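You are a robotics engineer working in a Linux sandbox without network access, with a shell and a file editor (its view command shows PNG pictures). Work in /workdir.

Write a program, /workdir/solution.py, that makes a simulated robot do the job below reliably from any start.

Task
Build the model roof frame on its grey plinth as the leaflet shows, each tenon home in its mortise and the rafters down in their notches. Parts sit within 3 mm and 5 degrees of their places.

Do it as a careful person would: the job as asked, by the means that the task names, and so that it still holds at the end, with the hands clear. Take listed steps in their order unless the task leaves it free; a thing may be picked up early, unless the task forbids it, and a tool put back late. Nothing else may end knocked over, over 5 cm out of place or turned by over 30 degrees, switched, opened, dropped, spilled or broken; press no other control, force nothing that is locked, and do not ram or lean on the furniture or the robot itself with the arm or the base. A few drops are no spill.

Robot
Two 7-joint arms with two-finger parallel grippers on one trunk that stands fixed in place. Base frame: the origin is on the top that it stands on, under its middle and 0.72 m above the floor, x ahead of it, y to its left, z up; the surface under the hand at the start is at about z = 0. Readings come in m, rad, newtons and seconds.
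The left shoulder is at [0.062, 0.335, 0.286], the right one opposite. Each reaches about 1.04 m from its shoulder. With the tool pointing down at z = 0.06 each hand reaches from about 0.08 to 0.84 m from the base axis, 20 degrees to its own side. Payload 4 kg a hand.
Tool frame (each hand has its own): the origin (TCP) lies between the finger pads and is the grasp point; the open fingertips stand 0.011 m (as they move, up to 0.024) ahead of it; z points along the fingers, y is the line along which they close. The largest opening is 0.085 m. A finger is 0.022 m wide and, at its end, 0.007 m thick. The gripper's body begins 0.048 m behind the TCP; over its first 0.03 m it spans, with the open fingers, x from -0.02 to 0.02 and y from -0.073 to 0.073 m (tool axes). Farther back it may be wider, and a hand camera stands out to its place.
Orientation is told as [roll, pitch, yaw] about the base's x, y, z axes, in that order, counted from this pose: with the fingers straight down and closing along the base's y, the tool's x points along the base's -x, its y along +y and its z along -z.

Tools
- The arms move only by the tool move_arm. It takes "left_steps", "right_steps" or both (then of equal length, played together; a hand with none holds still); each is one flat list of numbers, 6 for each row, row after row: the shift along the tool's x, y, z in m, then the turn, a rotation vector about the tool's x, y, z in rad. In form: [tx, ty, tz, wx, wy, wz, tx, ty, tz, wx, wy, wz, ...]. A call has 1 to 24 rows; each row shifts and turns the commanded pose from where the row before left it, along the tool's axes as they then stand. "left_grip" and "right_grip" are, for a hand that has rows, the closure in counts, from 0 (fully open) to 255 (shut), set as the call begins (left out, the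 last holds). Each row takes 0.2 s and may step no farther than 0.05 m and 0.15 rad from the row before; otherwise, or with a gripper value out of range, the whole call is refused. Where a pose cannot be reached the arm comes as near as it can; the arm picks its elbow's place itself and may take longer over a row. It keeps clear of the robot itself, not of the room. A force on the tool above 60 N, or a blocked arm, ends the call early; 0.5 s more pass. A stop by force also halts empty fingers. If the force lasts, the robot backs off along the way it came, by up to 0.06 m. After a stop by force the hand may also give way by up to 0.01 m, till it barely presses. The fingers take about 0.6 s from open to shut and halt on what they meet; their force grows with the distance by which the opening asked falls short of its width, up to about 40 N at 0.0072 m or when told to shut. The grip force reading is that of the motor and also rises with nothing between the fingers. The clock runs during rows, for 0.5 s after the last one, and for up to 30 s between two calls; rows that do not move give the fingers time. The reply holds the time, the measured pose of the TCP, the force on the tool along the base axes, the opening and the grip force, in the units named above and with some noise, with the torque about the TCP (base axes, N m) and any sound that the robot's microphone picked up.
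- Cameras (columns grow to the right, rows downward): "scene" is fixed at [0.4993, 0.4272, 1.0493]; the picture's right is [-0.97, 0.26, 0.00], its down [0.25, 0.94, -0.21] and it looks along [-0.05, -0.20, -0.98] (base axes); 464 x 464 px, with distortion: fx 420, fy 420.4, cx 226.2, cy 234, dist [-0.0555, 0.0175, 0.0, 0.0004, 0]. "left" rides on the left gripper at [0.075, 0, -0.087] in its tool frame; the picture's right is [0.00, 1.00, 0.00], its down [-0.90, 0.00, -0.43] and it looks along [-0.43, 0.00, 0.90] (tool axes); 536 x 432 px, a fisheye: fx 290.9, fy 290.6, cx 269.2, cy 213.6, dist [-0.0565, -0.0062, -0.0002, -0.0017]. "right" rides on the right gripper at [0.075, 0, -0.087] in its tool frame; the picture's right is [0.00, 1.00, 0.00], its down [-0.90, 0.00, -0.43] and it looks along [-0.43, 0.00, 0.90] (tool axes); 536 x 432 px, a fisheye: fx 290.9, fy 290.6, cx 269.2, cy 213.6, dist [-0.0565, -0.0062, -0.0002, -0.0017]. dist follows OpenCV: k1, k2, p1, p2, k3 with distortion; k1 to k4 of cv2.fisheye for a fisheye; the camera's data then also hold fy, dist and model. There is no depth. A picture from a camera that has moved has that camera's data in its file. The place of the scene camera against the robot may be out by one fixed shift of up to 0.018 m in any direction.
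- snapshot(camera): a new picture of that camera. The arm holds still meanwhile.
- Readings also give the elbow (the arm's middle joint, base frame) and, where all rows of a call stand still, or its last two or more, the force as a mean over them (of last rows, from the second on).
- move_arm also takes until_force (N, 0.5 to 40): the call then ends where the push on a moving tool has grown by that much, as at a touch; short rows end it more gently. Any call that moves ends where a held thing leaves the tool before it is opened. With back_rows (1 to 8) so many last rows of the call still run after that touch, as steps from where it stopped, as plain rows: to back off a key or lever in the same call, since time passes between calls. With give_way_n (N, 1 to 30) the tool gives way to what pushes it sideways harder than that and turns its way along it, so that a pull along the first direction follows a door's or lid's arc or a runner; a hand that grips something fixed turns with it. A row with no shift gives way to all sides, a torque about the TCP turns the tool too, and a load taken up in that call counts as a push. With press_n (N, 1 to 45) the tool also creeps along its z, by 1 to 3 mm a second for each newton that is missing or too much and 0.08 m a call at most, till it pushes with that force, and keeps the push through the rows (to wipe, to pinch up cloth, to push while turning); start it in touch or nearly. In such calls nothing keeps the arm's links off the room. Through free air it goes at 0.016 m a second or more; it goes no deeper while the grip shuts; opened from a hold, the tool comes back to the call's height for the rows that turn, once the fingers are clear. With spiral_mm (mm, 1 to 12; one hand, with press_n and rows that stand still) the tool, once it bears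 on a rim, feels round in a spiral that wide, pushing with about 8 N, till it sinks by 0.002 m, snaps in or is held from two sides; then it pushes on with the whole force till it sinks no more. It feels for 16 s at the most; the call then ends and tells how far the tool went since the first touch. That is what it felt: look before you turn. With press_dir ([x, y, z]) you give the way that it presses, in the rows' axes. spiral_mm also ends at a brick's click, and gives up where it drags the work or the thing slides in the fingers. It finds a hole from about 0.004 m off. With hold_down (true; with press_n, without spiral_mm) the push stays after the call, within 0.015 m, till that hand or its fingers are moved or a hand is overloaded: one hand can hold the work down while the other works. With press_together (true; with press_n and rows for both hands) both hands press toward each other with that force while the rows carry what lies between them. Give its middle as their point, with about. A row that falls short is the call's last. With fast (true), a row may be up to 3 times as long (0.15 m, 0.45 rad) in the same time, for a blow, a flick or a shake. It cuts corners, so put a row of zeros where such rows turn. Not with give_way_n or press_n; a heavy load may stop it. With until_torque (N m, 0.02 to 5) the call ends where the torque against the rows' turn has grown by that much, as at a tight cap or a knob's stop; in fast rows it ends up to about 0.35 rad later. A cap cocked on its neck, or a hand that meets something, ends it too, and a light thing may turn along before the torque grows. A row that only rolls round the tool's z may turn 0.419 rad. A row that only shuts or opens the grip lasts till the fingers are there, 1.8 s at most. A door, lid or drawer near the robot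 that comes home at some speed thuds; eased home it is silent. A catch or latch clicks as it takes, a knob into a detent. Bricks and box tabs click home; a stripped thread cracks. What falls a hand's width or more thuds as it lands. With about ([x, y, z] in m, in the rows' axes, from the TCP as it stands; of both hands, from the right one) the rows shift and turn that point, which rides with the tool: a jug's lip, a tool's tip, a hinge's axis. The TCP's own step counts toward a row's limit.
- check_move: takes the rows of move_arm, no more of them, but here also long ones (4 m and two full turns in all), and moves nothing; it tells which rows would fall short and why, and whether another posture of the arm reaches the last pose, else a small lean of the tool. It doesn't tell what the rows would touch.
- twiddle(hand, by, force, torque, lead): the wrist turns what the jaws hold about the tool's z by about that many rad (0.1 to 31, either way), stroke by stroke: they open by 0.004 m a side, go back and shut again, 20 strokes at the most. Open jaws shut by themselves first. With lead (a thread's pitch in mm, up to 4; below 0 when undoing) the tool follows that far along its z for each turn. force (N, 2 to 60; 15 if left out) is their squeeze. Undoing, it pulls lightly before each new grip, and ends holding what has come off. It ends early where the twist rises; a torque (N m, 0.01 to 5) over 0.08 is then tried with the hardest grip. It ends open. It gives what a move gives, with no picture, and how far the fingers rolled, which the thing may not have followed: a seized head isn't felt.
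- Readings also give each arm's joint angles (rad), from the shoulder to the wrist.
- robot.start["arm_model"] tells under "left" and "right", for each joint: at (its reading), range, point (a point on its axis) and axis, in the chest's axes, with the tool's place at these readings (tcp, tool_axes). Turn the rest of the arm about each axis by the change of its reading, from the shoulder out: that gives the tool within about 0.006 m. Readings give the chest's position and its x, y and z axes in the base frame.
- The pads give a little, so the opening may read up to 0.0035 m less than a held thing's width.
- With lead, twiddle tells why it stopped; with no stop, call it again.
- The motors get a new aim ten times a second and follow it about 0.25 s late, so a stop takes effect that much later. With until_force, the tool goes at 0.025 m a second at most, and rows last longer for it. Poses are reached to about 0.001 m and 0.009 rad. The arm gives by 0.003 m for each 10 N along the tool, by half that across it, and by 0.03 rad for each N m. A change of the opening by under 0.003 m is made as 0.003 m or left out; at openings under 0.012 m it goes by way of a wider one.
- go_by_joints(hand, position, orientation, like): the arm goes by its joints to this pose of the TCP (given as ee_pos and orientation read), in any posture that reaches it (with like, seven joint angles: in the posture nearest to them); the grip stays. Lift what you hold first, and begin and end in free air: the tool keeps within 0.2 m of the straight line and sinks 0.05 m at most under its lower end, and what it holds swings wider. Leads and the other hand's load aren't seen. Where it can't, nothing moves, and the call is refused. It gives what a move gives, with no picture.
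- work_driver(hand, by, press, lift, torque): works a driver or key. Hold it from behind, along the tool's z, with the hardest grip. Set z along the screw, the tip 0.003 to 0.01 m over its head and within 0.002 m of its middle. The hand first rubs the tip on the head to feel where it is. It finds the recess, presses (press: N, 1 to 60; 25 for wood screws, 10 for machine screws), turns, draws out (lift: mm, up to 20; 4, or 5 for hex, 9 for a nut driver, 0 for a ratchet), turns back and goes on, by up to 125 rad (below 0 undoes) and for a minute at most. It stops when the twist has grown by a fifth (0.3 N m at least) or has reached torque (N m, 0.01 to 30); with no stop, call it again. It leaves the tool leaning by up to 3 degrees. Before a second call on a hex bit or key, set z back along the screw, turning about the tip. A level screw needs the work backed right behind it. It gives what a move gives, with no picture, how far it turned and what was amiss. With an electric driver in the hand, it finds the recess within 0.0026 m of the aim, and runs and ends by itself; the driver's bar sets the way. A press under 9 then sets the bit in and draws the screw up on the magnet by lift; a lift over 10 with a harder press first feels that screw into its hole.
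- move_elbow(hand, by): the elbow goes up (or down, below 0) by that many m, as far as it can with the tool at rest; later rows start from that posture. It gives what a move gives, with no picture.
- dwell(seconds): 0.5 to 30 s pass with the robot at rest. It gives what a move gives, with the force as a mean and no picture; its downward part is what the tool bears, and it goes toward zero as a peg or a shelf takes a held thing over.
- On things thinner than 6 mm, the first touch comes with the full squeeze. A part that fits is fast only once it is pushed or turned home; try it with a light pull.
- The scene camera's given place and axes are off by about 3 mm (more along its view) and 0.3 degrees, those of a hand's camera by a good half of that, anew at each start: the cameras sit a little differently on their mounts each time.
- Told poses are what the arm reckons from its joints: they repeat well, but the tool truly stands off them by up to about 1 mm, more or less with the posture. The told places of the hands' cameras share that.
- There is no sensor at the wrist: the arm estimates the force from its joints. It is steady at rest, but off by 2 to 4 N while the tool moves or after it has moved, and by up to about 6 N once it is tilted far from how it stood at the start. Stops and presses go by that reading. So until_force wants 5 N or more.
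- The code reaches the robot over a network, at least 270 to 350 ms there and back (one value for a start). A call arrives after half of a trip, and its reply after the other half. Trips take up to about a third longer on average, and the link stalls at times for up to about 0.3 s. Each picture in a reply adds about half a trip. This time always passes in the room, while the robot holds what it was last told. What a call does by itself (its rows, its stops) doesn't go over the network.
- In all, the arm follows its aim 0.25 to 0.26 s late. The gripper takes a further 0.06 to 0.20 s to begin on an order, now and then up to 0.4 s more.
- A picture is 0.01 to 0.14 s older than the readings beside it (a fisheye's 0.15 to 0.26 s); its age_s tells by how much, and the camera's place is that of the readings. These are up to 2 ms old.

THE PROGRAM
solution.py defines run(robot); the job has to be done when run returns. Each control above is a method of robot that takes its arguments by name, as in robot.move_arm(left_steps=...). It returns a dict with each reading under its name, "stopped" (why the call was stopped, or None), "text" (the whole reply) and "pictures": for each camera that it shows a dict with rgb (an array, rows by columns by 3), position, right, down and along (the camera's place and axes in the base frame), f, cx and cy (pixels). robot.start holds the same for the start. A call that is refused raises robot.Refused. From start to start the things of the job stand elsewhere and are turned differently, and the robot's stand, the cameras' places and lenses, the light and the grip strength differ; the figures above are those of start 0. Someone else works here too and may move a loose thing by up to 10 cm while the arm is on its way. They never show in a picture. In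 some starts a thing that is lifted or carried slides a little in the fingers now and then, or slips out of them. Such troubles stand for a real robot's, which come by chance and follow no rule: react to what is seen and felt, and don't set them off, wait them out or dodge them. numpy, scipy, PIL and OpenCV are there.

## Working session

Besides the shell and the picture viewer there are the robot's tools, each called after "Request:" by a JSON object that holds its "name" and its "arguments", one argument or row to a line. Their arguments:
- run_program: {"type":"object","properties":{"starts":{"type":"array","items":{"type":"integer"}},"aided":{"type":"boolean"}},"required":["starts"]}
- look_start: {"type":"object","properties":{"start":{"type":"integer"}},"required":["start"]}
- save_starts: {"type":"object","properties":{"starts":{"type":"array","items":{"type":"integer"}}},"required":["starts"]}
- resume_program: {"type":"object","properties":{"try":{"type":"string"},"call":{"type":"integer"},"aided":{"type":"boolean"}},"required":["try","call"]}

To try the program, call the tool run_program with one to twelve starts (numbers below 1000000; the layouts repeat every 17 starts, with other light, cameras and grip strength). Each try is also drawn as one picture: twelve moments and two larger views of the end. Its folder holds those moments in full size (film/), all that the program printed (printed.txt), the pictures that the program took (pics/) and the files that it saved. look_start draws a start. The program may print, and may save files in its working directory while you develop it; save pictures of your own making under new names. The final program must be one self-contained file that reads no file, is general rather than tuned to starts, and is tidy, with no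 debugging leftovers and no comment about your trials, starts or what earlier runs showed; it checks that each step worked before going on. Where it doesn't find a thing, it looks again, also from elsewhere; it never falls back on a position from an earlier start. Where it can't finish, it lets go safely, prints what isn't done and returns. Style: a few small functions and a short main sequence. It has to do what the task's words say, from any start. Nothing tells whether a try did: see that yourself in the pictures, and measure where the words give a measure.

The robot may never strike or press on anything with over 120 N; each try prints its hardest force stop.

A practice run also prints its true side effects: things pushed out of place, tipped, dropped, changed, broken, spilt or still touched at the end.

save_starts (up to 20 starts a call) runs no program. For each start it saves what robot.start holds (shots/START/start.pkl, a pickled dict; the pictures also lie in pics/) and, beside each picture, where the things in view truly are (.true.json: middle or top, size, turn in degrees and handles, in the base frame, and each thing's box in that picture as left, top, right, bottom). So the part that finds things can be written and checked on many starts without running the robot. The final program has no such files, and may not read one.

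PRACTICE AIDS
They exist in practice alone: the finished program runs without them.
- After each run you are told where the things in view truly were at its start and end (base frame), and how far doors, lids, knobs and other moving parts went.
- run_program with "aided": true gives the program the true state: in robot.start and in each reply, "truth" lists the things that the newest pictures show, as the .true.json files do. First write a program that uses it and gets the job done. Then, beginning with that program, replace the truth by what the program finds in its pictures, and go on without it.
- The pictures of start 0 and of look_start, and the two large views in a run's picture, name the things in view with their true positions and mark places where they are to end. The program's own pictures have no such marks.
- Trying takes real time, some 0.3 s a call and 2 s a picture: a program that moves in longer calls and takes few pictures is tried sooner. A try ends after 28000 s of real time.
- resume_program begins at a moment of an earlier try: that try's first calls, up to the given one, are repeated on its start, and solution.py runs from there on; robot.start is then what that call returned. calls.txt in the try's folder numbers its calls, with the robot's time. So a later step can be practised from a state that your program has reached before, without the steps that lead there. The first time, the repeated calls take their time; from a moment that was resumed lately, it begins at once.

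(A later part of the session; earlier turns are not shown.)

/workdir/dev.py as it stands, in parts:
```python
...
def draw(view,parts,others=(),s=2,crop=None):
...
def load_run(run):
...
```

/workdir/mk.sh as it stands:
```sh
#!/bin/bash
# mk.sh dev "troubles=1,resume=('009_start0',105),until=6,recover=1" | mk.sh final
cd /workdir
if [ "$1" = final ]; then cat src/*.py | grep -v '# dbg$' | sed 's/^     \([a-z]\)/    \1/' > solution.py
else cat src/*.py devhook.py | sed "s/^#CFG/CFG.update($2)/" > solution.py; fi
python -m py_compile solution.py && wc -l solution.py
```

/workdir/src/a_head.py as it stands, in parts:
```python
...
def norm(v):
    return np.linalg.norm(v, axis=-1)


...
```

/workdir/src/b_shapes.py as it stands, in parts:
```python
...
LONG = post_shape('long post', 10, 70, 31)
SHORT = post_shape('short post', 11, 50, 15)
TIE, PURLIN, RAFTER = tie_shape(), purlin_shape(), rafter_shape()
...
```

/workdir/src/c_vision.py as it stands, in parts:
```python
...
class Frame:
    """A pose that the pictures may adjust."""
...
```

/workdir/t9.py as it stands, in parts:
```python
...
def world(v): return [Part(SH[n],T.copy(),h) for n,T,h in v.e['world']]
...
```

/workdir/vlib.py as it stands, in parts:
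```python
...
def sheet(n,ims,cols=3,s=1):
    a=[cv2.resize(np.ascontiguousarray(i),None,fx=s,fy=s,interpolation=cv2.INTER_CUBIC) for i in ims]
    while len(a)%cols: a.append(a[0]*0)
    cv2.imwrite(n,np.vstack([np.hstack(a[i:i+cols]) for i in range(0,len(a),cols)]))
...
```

```bash
cd /workdir; cut -c1-190 runs/009_start4/debug.txt | sed -n '28,200p'
```

```text
    56 [-0.62  0.99 14.55] F [-0.6  0.2  0.1] err [-0.37 -0.31 -0.13] view [-0.41 -0.3  -0.06] 1.00
    58 [-0.56  0.21 -4.41] F [-0.7  0.7 -0.2] err [-0.37 -0.07 -0.05] view [-0.52 -0.34  0.22] 0.98
    60 [ -0.42   0.06 -10.22] F [-1.3  0.   4.6] err [-0.98  0.11 -1.34] view [-0.54 -0.39  0.06] 1.00
  seated long post 0.88 [-0.6   0.1  -0.23  0.1  -0.2  -0.7 ]
STEP 3 long post call 63 clock 103.1 real 174
  pick [190.7 291.1  68.1] [ 0.1  0.2 -3.1] cost 6.0 [ 9.  -0.  28.1] [  0. -30. 180.] 18 12
  hover 0.84 90 [ 0.72 -0.28  0.01 -0.08 -0.2   0.17]
  gripped 18.1 [ 0.3  -0.88  0.31 -0.04 -0.03 -0.  ] [1.2 0.3 0.1]
    feel 2 [0.93 0.85 0.93] [ 1.41 -0.38 -0.44 -0.28 -0.74  0.09]
  destination 0.0 [399.3 124.5  77.8] [ 0.  -0.1 -2.8] hold [10.3  0.4 28.2] [  0.3 -30.7 179.9]
    feel 2 [0.96 0.95 0.96] [ 0.41 -0.01  0.82 -0.02 -0.52  0.01]
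    72 [-0.2   0.58 14.98] F [-0.5  0.2  0.7] err [-0.08  0.04 -0.12] view [-1.09 -0.42  0.69] 0.97
    74 [-0.84 -0.73 -4.58] F [0.  0.1 0.1] err [-0.24  0.11  0.22] view [-0.95  0.02  0.71] 1.00
    76 [-0.58 -0.01 -9.9 ] F [-1.2  1.1  4.4] err [-1.01  0.02 -1.68] view [-1.15 -0.04  0.7 ] 1.00
  seated long post 0.85 [-0.51  0.1  -0.04  0.14  0.17 -0.52]
STEP 4 tie beam call 79 clock 126.3 real 219
  pick [588.  327.5  18.8] [ 0.2 -0.3  3.5] cost -0.1 [ 0. -0. 19.] [  0.  -0. 180.] 18 12
  hover 0.96 102 [-0.52 -0.24 -0.21 -0.    0.3   0.02]
  gripped 18.1 [ 0.17  0.38 -0.07 -0.25 -0.15  0.18] [0.1 0.8 0.3]
  destination 0.0 [571.8 171.  110.6] [-0.1 -0.  87.2] hold [-0.1  0.1 18.9] [  -0.     0.3 -179.8]
  mouths [ 0.34 -0.62  0.37  0.12]
    92 [-1.12  0.83 14.23 -0.82  0.08 14.18] F [ 0.7  0.1 -0.6] err [ 0.19 -0.21  0.07] view [-0.12 -0.32 -0.22] 1.00
    94 [-0.1   0.15 -4.88 -0.12 -0.85  2.52] F [-1.3 -0.1 -0.6] err [-0.3   0.02  0.09] view [ 0.29 -0.48 -0.19] 1.00
    96 [-0.08  0.71 -5.8  -0.41 -0.04 -4.62] F [-1.3  0.5 -0.2] err [-0.03 -0.29  0.01] view [ 0.22 -0.18 -0.29] 1.00
    98 [  0.37  -0.06 -30.54   0.16  -0.81 -30.82] F [-2.6 -0.1  5.3] err [-0.23  0.22 -2.49] view [ 0.24 -0.11 -0.28] 1.00
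  seated tie beam 0.94 [-0.73 -0.44 -0.17 -0.3   0.31  0.17]
STEP 5 tie beam call 101 clock 159.3 real 292
  pick [421.1 371.4  10.5] [ 89.8  -0.1 177.4] cost 2.0 [-0.  29.5 -0. ] [-90.   0.   0.] 16 12
  hover 0.96 64 [ 0.04 -0.01  0.   -0.   -0.15 -0.12]
  gripped 16.0 [-0.12  0.14 -0.16 -0.33 -0.11  0.07] [0.4 0.3 0.5]
  destination 0.6 [451.  326.8  20.9] [40.   0.  -2.5] hold [ 0.2 29.3  0.2] [-89.9   0.3  -0.4]
  down [-0.   -0.27  0.7  -0.2  -0.04  0.09] [-1.8 -0.6  3.9]
  lies [451.6 332.4  18.9] [-0.5 -0.1 -2.6]
STEP 5 tie beam call 118 clock 192.8 real 347
  pick [451.6 332.4  18.9] [-0.5 -0.1 -2.6] cost -0.1 [ 0. -0. 19.] [  0.  -0. 180.] 18 12
  hover 0.98 102 [-0.45 -0.31 -0.1  -0.01  0.19 -0.2 ]
  gripped 18.1 [ 0.02  0.47 -0.27  0.15 -0.21  0.27] [-0.5 -0.2  1.4]
  destination 0.0 [402.  179.4 110.3] [  0.1   0.  -92.8] hold [ 0.2  0.2 18.7] [   0.     0.4 -179.8]
  elbow 27.797804297426637 [-22.  30. -54. 106.  28.  59.  49.]
  elbow 8.697804297426615 [-10.  24. -35. 106.  16.  55.  61.] [ 0.06 -0.16 -0.14 -0.03 -0.01 -0.08]
  mouths [-0.07  0.04  0.04  0.25]
    132 [-0.52 -0.68 13.99  0.06 -0.89 13.79] F [-1.1  0.6  1. ] err [ 0.48 -0.    0.22] view [-0.01  0.21 -0.14] 1.00
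    134 [-0.14 -0.53 -4.5  -0.3  -0.94  2.24] F [0.  0.3 0.2] err [ 0.25 -0.28 -0.26] view [0.01 0.75 0.42] 1.00
    136 [ 0.29  0.55 -5.23  0.34  0.33 -3.56] F [ 0.5  0.2 -0.3] err [-0.16  0.03 -0.49] view [0.17 0.35 0.31] 1.00
    138 [ -0.22   0.45 -30.78  -0.11   0.24 -30.72] F [-0.4  0.5  6.2] err [ 0.4   0.49 -2.6 ] view [-0.25  0.05  0.51] 0.99
  seated tie beam 0.95 [-0.11 -0.22  0.02  0.15 -0.09 -0.04]
STEP 6 notched beam call 141 clock 230.9 real 430
  pick [703.8 239.7  19. ] [-0.6 -0.  90.1] cost 2.9 [ 0. -0. 19.] [  0.  -0. 180.] 18 5
  hover 0.88 191 [-0.59 -0.62  0.13  0.08  0.08 -0.11]
  gripped 18.1 [-0.77  0.07 -0.36  0.02  0.22  0.16] [-0.3 -0.1  0.8]
  destination 0.0 [484.1 120.3 126.4] [ 0.  -0.1 -2.8] hold [ 0.4  0.4 18.8] [   0.1   -0.2 -179.9]
  mouths [-0.11  0.24  0.57 -0.58]
    155 [-0.23 -0.45 13.43 -0.91  0.48 13.93] F [-0.6 -0.7  0. ] err [0.01 0.21 0.26] view [-0.44 -0.01 -0.08] 1.00
    157 [ 0.12  0.14 -5.14 -0.72 -0.38  1.94] F [ 1.1 -0.1 -0.4] err [-0.23  0.32  0.43] view [ 0.03 -0.32 -0.21] 0.99
    159 [ 0.51  0.27 -6.04 -0.19 -0.3  -4.43] F [0.4 1.  0.2] err [ 0.23 -0.09 -0.09] view [-0.31 -0.18 -0.07] 1.00
    161 [  0.67   0.12 -14.24  -0.02  -0.42 -14.77] F [-0.6  0.   5.7] err [ 0.26  0.42 -2.47] view [-0.16 -0.4  -0.04] 1.00
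  seated notched beam 0.92 [ 0.75 -0.34  0.4  -0.08 -0.05 -0.31]
STEP 7 notched beam call 164 clock 269.6 real 504
  pick [741.4 187.7  19.1] [-0.6 -0.  87.2] cost -0.1 [-0.  0. 19.] [ 0. -0.  0.] 18 12
  hover 0.93 198 [-0.07  0.53 -0.44  0.03 -0.14 -0.07]
  gripped 18.1 [ 0.15 -0.47 -0.16  0.04 -0.29  0.11] [-0.4  0.9  0.5]
  destination 0.0 [489.6 230.1 126.5] [ -0.    0.1 177.2] hold [ 0.1 -0.3 18.7] [0.1 0.4 0.1]
  mouths [-0.09  0.19  0.45 -0.19]
    177 [ 0.78  0.41 13.51  0.24  0.23 14.73] F [-0.5 -0.7  0.6] err [ 0.38 -0.17 -0.  ] view [-0.1  -0.05 -0.1 ] 1.00
    179 [ 0.34 -0.19 -4.2  -0.34 -0.27  2.91] F [ 0.5 -0.1  0. ] err [-0.06  0.38 -0.44] view [ 0.35 -0.37  0.21] 0.99
    181 [ 0.5  -0.59 -6.61 -0.06 -0.55 -4.21] F [ 0.8  0.9 -0.1] err [0.1  0.32 0.22] view [ 0.21 -0.26  0.03] 1.00
    183 [  0.06  -0.3  -14.56  -0.48   0.02 -15.08] F [-0.3  0.2  5. ] err [ 0.06 -0.01 -2.29] view [ 0.09 -0.15  0.13] 0.99
  seated notched beam 0.89 [-0.04  0.07  0.32  0.01 -0.09 -0.17]
STEP 8 short post call 186 clock 304.4 real 579
  pick [241.9 336.6  49.1] [ 0.6  0.9 -1.7] cost 4.0 [ 6.2 -0.  27.9] [  0. -20. 180.] 18 12
  hover 0.78 75 [-0.6  -0.4  -0.21 -0.47  0.48 -0.62]
  gripped 18.1 [-0.26  0.25 -0.03 -0.   -0.1   0.05] [ 0.   0.7 -0.2]
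    feel 16 [0.73 0.73 0.65] [ 0.18 -0.39  0.2  -0.23 -0.2   0.05]
  destination 0.0 [571.7 171.  145.6] [ 0.  -0.1 -2.8] hold [ 6.5  0.4 27.5] [  0.2 -20.1 179.9]
  mouths [ 0.44 -0.73]
    feel 16 [0.68 0.68 0.59] [-0.02 -0.05  0.04 -0.05  0.    0.01]
    195 [-1.01 -0.29 15.59] F [ 0.3 -0.4  0.7] err [-0.5   0.41 -0.53] view [-0.38  0.5  -0.42] 0.92
    feel 16 [0.68 0.6  0.66] [-3.62  0.01 -1.06 -0.01  6.03  0.01]
    197 [-4.73  0.15 -6.12] F [-0.5  0.2 -0.1] err [-0.3   0.13  0.46] view [-0.53  0.25 -0.78] 0.95
    feel 16 [0.74 0.74 0.66] [-0.06  0.    0.01  0.    0.03  0.01]
    199 [-0.82 -0.31 -9.21] F [-1.2 -0.1  6.3] err [-1.77  0.14 -4.45] view [-0.4   0.16  0.15] 0.87
    feel 16 [0.73 0.73 0.66] [-0.    0.06  0.03  0.02  0.03  0.  ]
    201 [-0.9  -0.28 -9.17] F [-0.8  0.3  5.1] err [-1.47  0.14 -3.53] view [-0.65  0.18  0.19] 0.88
    feel 16 [0.74 0.74 0.67] [-0.03 -0.04  0.01 -0.03  0.04  0.02]
    203 [-0.41 -0.28 -9.19] F [-1.5  0.5  5. ] err [-1.53  0.1  -3.57] view [-0.33  0.09  0.14] 0.88
  seated short post 0.75 [ 0.76 -1.06  1.57 -0.08 -0.87  0.11]
STEP 9 short post call 206 clock 334.1 real 645
  pick [193.3 339.1  49.3] [ 0.1  0.6 -3.8] cost 6.0 [ 9.  -0.  26.6] [  0. -30. 180.] 18 12
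  hover 0.74 77 [ 0.27 -0.42  0.58  0.02  0.08  0.3 ]
  gripped 18.1 [-0.22  0.28  0.21 -0.41 -0.35 -0.07] [ 0.5 -0.8  1. ]
  destination 0.0 [401.9 179.4 145.3] [ 0.  -0.1 -2.8] hold [ 9.3  0.3 26.5] [  -0.1  -29.7 -179.8]
  mouths [-0.22  0.11]
    215 [-0.87  0.33 14.07] F [ 0.6  0.8 -0.3] err [-0.2   0.1   0.17] view [-0.93 -0.35  0.36] 1.00
    feel 16 [0.69 0.69 0.6 ] [ 0.01  0.03  0.01  0.07  0.08 -0.04]
    217 [-0.44 -0.03 -5.31] F [-0.5  0.1  0.7] err [ 0.08 -0.24  0.69] view [-0.88 -0.12  0.18] 1.00
    219 [ -0.5   -0.04 -11.3 ] F [-1.2 -0.7  6.3] err [-1.26 -0.06 -1.43] view [-0.34 -0.17  0.13] 1.00
  seated short post 0.77 [-0.16  0.12  0.02  0.    0.89  0.34]
STEP 10 notched beam call 222 clock 357.4 real 689
  pick [887.9 149.9  10.2] [ 0.6 -0.1 68.6] cost 32.2 [-38.2   8.2  21.3] [-21.7 -14.    5.5] 23 12
  hover 0.82 286 [-0.63 -0.2   1.15 -0.61 -0.1  -0.13]
  gripped 18.5 [ 0.68 -0.45  0.46  0.15 -0.03  0.17] [-0.2 -0.1  4.6]
    feel 16 [0.52 0.52 0.51] [ 0.64  0.27  0.29  0.05 -0.09  0.4 ]
  destination 0.0 [486.8 175.2 176.5] [ -0.    0.1 177.2] hold [-38.2   0.3  22.9] [  0.1 -15.1  -0.4]
    feel 16 [0.66 0.66 0.56] [-0.11  0.    0.2   0.07  0.31  0.43]
    feel 16 [0.74 0.74 0.69] [ 0.01 -0.16  0.12  0.11  0.05  0.29]
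  mouths [-0.27  0.12  1.1  -1.12]
    feel 16 [0.75 0.75 0.67] [-0.    0.04  0.11  0.22  0.16 -0.02]
    235 [ 0.1  -0.48 13.84 -1.27  1.31 13.67] F [-1.8 -0.9 -0.3] err [ 0.26 -0.11  0.53] view [-0.48  0.17 -0.39] 1.00
    feel 2 [0.84 0.57 0.84] [-0.83  0.01 -0.18  0.27  2.88 -0.37]
    237 [-1.23  0.2   0.42 -2.61 -0.44 -0.91] F [-0.9  0.1  0.5] err [-0.19  0.12  0.28] view [-0.41  0.05 -0.13] 1.00
    239 [ 0.85  0.62 -3.79 -0.65  0.47  2.7 ] F [-0.2  0.2 -0.4] err [ 0.43 -0.32  0.12] view [-0.29  0.09 -0.61] 1.00
    feel 2 [0.86 0.73 0.86] [ 0.87 -0.07 -0.1  -0.09 -2.14 -0.4 ]
    241 [ 2.5   0.76 -9.61  0.86 -1.08 -0.62] F [-1.9 -0.2  3.3] err [ 0.22  0.06 -1.27] view [-0.54  0.23 -0.39] 0.74
    243 [ 1.17  1.13 -6.89 -0.22  0.64 -5.26] F [-0.7 -0.4  0.4] err [-0.31 -0.16  0.44] view [-0.31 -0.05 -0.29] 0.95
    245 [  0.75   0.23 -12.24  -0.62   0.15 -13.22] F [0.  0.9 9.1] err [-0.9  -0.1  -3.89] view [-0.09 -0.09 -0.43] 0.00
Trouble: the plinth is not where it was
STEP 10 notched beam call 245 clock 399.8 real 789
aborted
```

```bash
cd /workdir && cut -c1-170 runs/009_start0/debug.txt
```

```text
  seated long post 0.18 [ 0.06  0.01 -0.07  0.88 -0.07 -0.55]
survey 15 0 r(313,160,67,t0) r(267,160,67,t0) r(176,161,67,t1) r(222,160,67,t0) l(292,337,68,t0) l(243,290,67,t1) l(195,290,67,t1) n(702,211,18,t0) n(860,213,10,t0) n(750
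STEP 0 long post call 15 clock 26.1 real 43
  pick [292.5 337.7  68.8] [ 0.4  0.3 -0.3] cost 2.0 [ 3.1 -0.  30.2] [  0. -10. 180.] 18 12
  hover 0.80 82 [ 0.02  0.17  0.04 -0.36  0.08  0.34]
  gripped 17.9 [-0.04 -0.06  0.74  0.12  0.15  0.3 ] [0.  0.3 5.2]
  destination 0.0 [581.9 241.9  77.6] [ 0.  -0.1 -0.4] hold [ 3.2  0.3 31.1] [   0.   -10.  -179.9]
    24 [-0.54 -0.85 14.03] F [ 0.8 -0.1  0.3] err [-0.08  0.68  0.18] view [-0.31 -0.35 -0.26] 0.96
    26 [ 0.05 -0.35 -5.01] F [ 0.9 -0.9  2.2] err [-0.24  0.13  0.29] view [-0.24 -0.15 -0.24] 0.95
    28 [ -0.1    0.28 -10.6 ] F [-0.9 -1.1  5.2] err [-0.75 -0.29 -1.5 ] view [-0.18 -0.1  -0.14] 0.95
  seated long post 0.88 [-0.1   0.15 -0.41  0.08  0.07  0.03]
STEP 1 long post call 31 clock 60.8 real 98
  pick [243.5 290.2  67.3] [ 0.   0.8 -1.1] cost 4.0 [ 6.2 -0.  29.4] [  0. -20. 180.] 18 12
  hover 0.67 76 [1.07 0.19 0.3  0.21 0.02 0.66]
  gripped 17.9 [-0.01  0.43  0.54  0.09 -0.13 -0.02] [1.5 0.  2. ]
    feel 16 [0.67 0.58 0.67] [ 2.61 -0.05 -0.94  0.35 -4.66 -0.23]
  destination 0.0 [581.2 131.9  77.5] [ 0.  -0.1 -0.4] hold [ 9.1  0.1 29.9] [  -0.5  -24.5 -179.7]
    40 [-0.31 -1.88 13.73] F [0.6 0.2 1.3] err [-0.1   1.02  0.13] view [-0.27  0.11  0.21] 0.98
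    42 [-0.15 -0.94 -1.15] F [0.  0.3 8.1] err [-1.48  0.61 -3.03] view [-0.28  0.2   0.24] 0.93
    44 [-0.13 -0.33 -1.06] F [1.4 0.2 8.2] err [-1.44  0.94 -2.93] view [-0.42  0.2   0.16] 0.94
    46 [ 0.31 -0.46 -1.11] F [ 0.1 -0.2  7.3] err [-1.37  0.5  -3.08] view [-0.3   0.17  0.21] 0.95
    48 [ 0.66  0.27 -1.03] F [0.4 0.9 7.6] err [-1.31  0.56 -3.03] view [-0.31  0.09  0.08] 0.97
    50 [-0.55 -0.77 -1.13] F [0.1 1.4 9.3] err [-1.53  1.1  -3.15] view [-0.26  0.1   0.33] 0.96
    52 [ 0.92 -1.11 -0.95] F [1.4 1.  6.4] err [-1.43  1.05 -2.95] view [-0.36  0.27  0.27] 0.98
    54 [-0.25 -0.04 -1.  ] F [-0.2 -0.1  8.6] err [-1.3   0.71 -3.2 ] view [-0.2   0.16  0.21] 0.92
    56 [-0.65 -1.29 -1.01] F [-0.3  0.7  8.3] err [-1.14  0.79 -3.06] view [-0.43  0.12  0.14] 0.96
    58 [-0.02 -0.43 -1.13] F [0.1 0.1 7.3] err [-1.71  0.67 -3.01] view [-0.23  0.08  0.21] 0.95
    60 [-0.85 -0.58 -1.1 ] F [-0.4 -0.1  7.2] err [-1.    0.94 -2.98] view [-0.51 -0.09  0.03] 0.97
    62 [ 0.82 -2.27 -0.68] F [-1.3  0.6  9.1] err [-1.12  1.34 -3.75] view [-0.4   0.    0.25] 0.96
    64 [ 0.43  0.53 -1.23] F [-0.6  1.   9.1] err [-1.18  0.43 -2.92] view [-0.25  0.04  0.15] 0.94
    66 [-0.52 -1.18 -1.21] F [0.8 1.7 8.6] err [-1.06  0.86 -3.24] view [-0.47  0.27  0.36] 0.95
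    68 [ 1.26 -0.58 -1.37] F [0.9 0.3 8.1] err [-1.13  0.76 -2.91] view [-0.36  0.04  0.29] 0.98
    70 [-0.32  0.12 -1.43] F [0.8 0.5 7.2] err [-1.25  0.84 -2.78] view [-0.33  0.07  0.23] 0.95
    72 [ 0.26 -1.47 -1.5 ] F [1.4 0.8 6.2] err [-1.05  0.67 -2.7 ] view [-0.36  0.28  0.09] 0.93
    74 [ 0.83  0.35 -1.7 ] F [ 1.5 -0.1  6.6] err [-1.04  0.4  -2.74] view [-0.41  0.28  0.18] 0.97
    76 [-0.86 -0.73 -1.59] F [1.7 0.4 8.1] err [-1.11  0.98 -2.91] view [-0.35  0.29  0.36] 0.94
    78 [ 0.99 -1.15 -1.49] F [0.8 0.1 6.5] err [-0.85  0.86 -2.27] view [-0.51 -0.02  0.14] 0.98
    80 [-0.63  0.47 -1.66] F [ 0.7 -0.6  7.4] err [-1.74  0.69 -2.79] view [-0.25  0.21  0.57] 0.96
    82 [-1.1  -1.47 -1.51] F [-1.   0.   7.9] err [-1.17  1.05 -2.24] view [-0.54  0.13  0.19] 0.95
    feel 2 [0.84 0.76 0.84] [-1.05 -0.09  1.25 -0.1   1.82  0.05]
    84 [ 0.93 -0.1  -4.67] F [ 3.6 -0.2  2.1] err [0.46 0.41 0.37] view [-0.21  0.25  0.33] 0.92
    86 [  0.96  -0.73 -11.13] F [3.5 0.2 2.5] err [ 0.22  0.76 -0.86] view [-0.2   0.05  0.5 ] 0.95
  seated long post 0.84 [ 0.21 -0.77 -0.63  0.33  0.54 -0.48]
STEP 2 long post call 89 clock 131.9 real 295
  pick [195.5 290.4  67.8] [ 0.1  0.6 -0.2] cost 6.0 [ 9.  -0.  28.1] [  0. -30. 180.] 18 12
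  hover 0.74 89 [ 0.47  0.31  0.5   0.06 -0.14 -0.35]
  gripped 17.9 [ 0.43  0.14  0.44 -0.28  0.15 -0.04] [ 2.1 -0.4  2.6]
  destination 0.0 [411.9 243.   77.3] [ 0.  -0.1 -0.4] hold [ 8.7  0.1 28.8] [  -0.5  -30.4 -179.6]
    98 [-1.07  0.32 14.55] F [ 0.8 -1.1  1.5] err [-0.45 -0.06 -0.04] view [-0.69 -0.27  0.24] 1.00
    100 [-0.33  0.12 -4.42] F [0.9 0.9 1.7] err [-0.24 -0.16  0.02] view [-0.59 -0.01  0.33] 1.00
    102 [-0.41  0.44 -9.94] F [ 1.  -0.3  6.5] err [-0.87 -0.07 -1.43] view [-0.84 -0.29  0.11] 1.00
  seated long post 0.88 [0.29 0.3  0.52 0.14 0.31 0.29]
STEP 3 long post call 105 clock 155.2 real 344
  pick [831.  428.2   9.1] [   1.7   89.7 -138.3] cost 16.0 [-18.4   0.   27.9] [  0. -50.   0.] 18 12
  hover 0.19 79 [-0.02  0.7  -0.24 -0.41 -0.01 -0.  ]
Trouble: the long post is not where it was seen
STEP 3 long post call 107 clock 160.1 real 351
aborted
```

```bash
cd /workdir
sed -i "s/post_shape('short post', 11, 50, 15)/post_shape('short post', 12, 52, 12)/" src/b_shapes.py
cat > pv.py <<'E'
from t9 import *
def views(run):
    d,arm,V=load_run(run)
    for v in V:
        if v.e['cam']!='scene': v.mount=Frame(v.e['mount'])
    return {v.e['n']:v for v in V}
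if __name__=='__main__':
    ims=[]
    for a in sys.argv[2:]:
        run,ns=a.split(':'); V=views(run)
        for n in map(int,ns.split(',')):
            v=V[n]; W=world(v)
            ims.append(draw(v,[p for p in W if p.held or norm(p.T[:2,3]-v.T[:2,3])<200],W,3,eval(sys.argv[1])))
    sheet('v/a.png',ims,min(4,len(ims)),min(1,1900/ims[0].shape[1]/min(4,len(ims))))
E
python pv.py "(190,90,350,370)" 009_start0:33,38,40,42 009_start4:193,195,217,235
```

```text
(no output)
```

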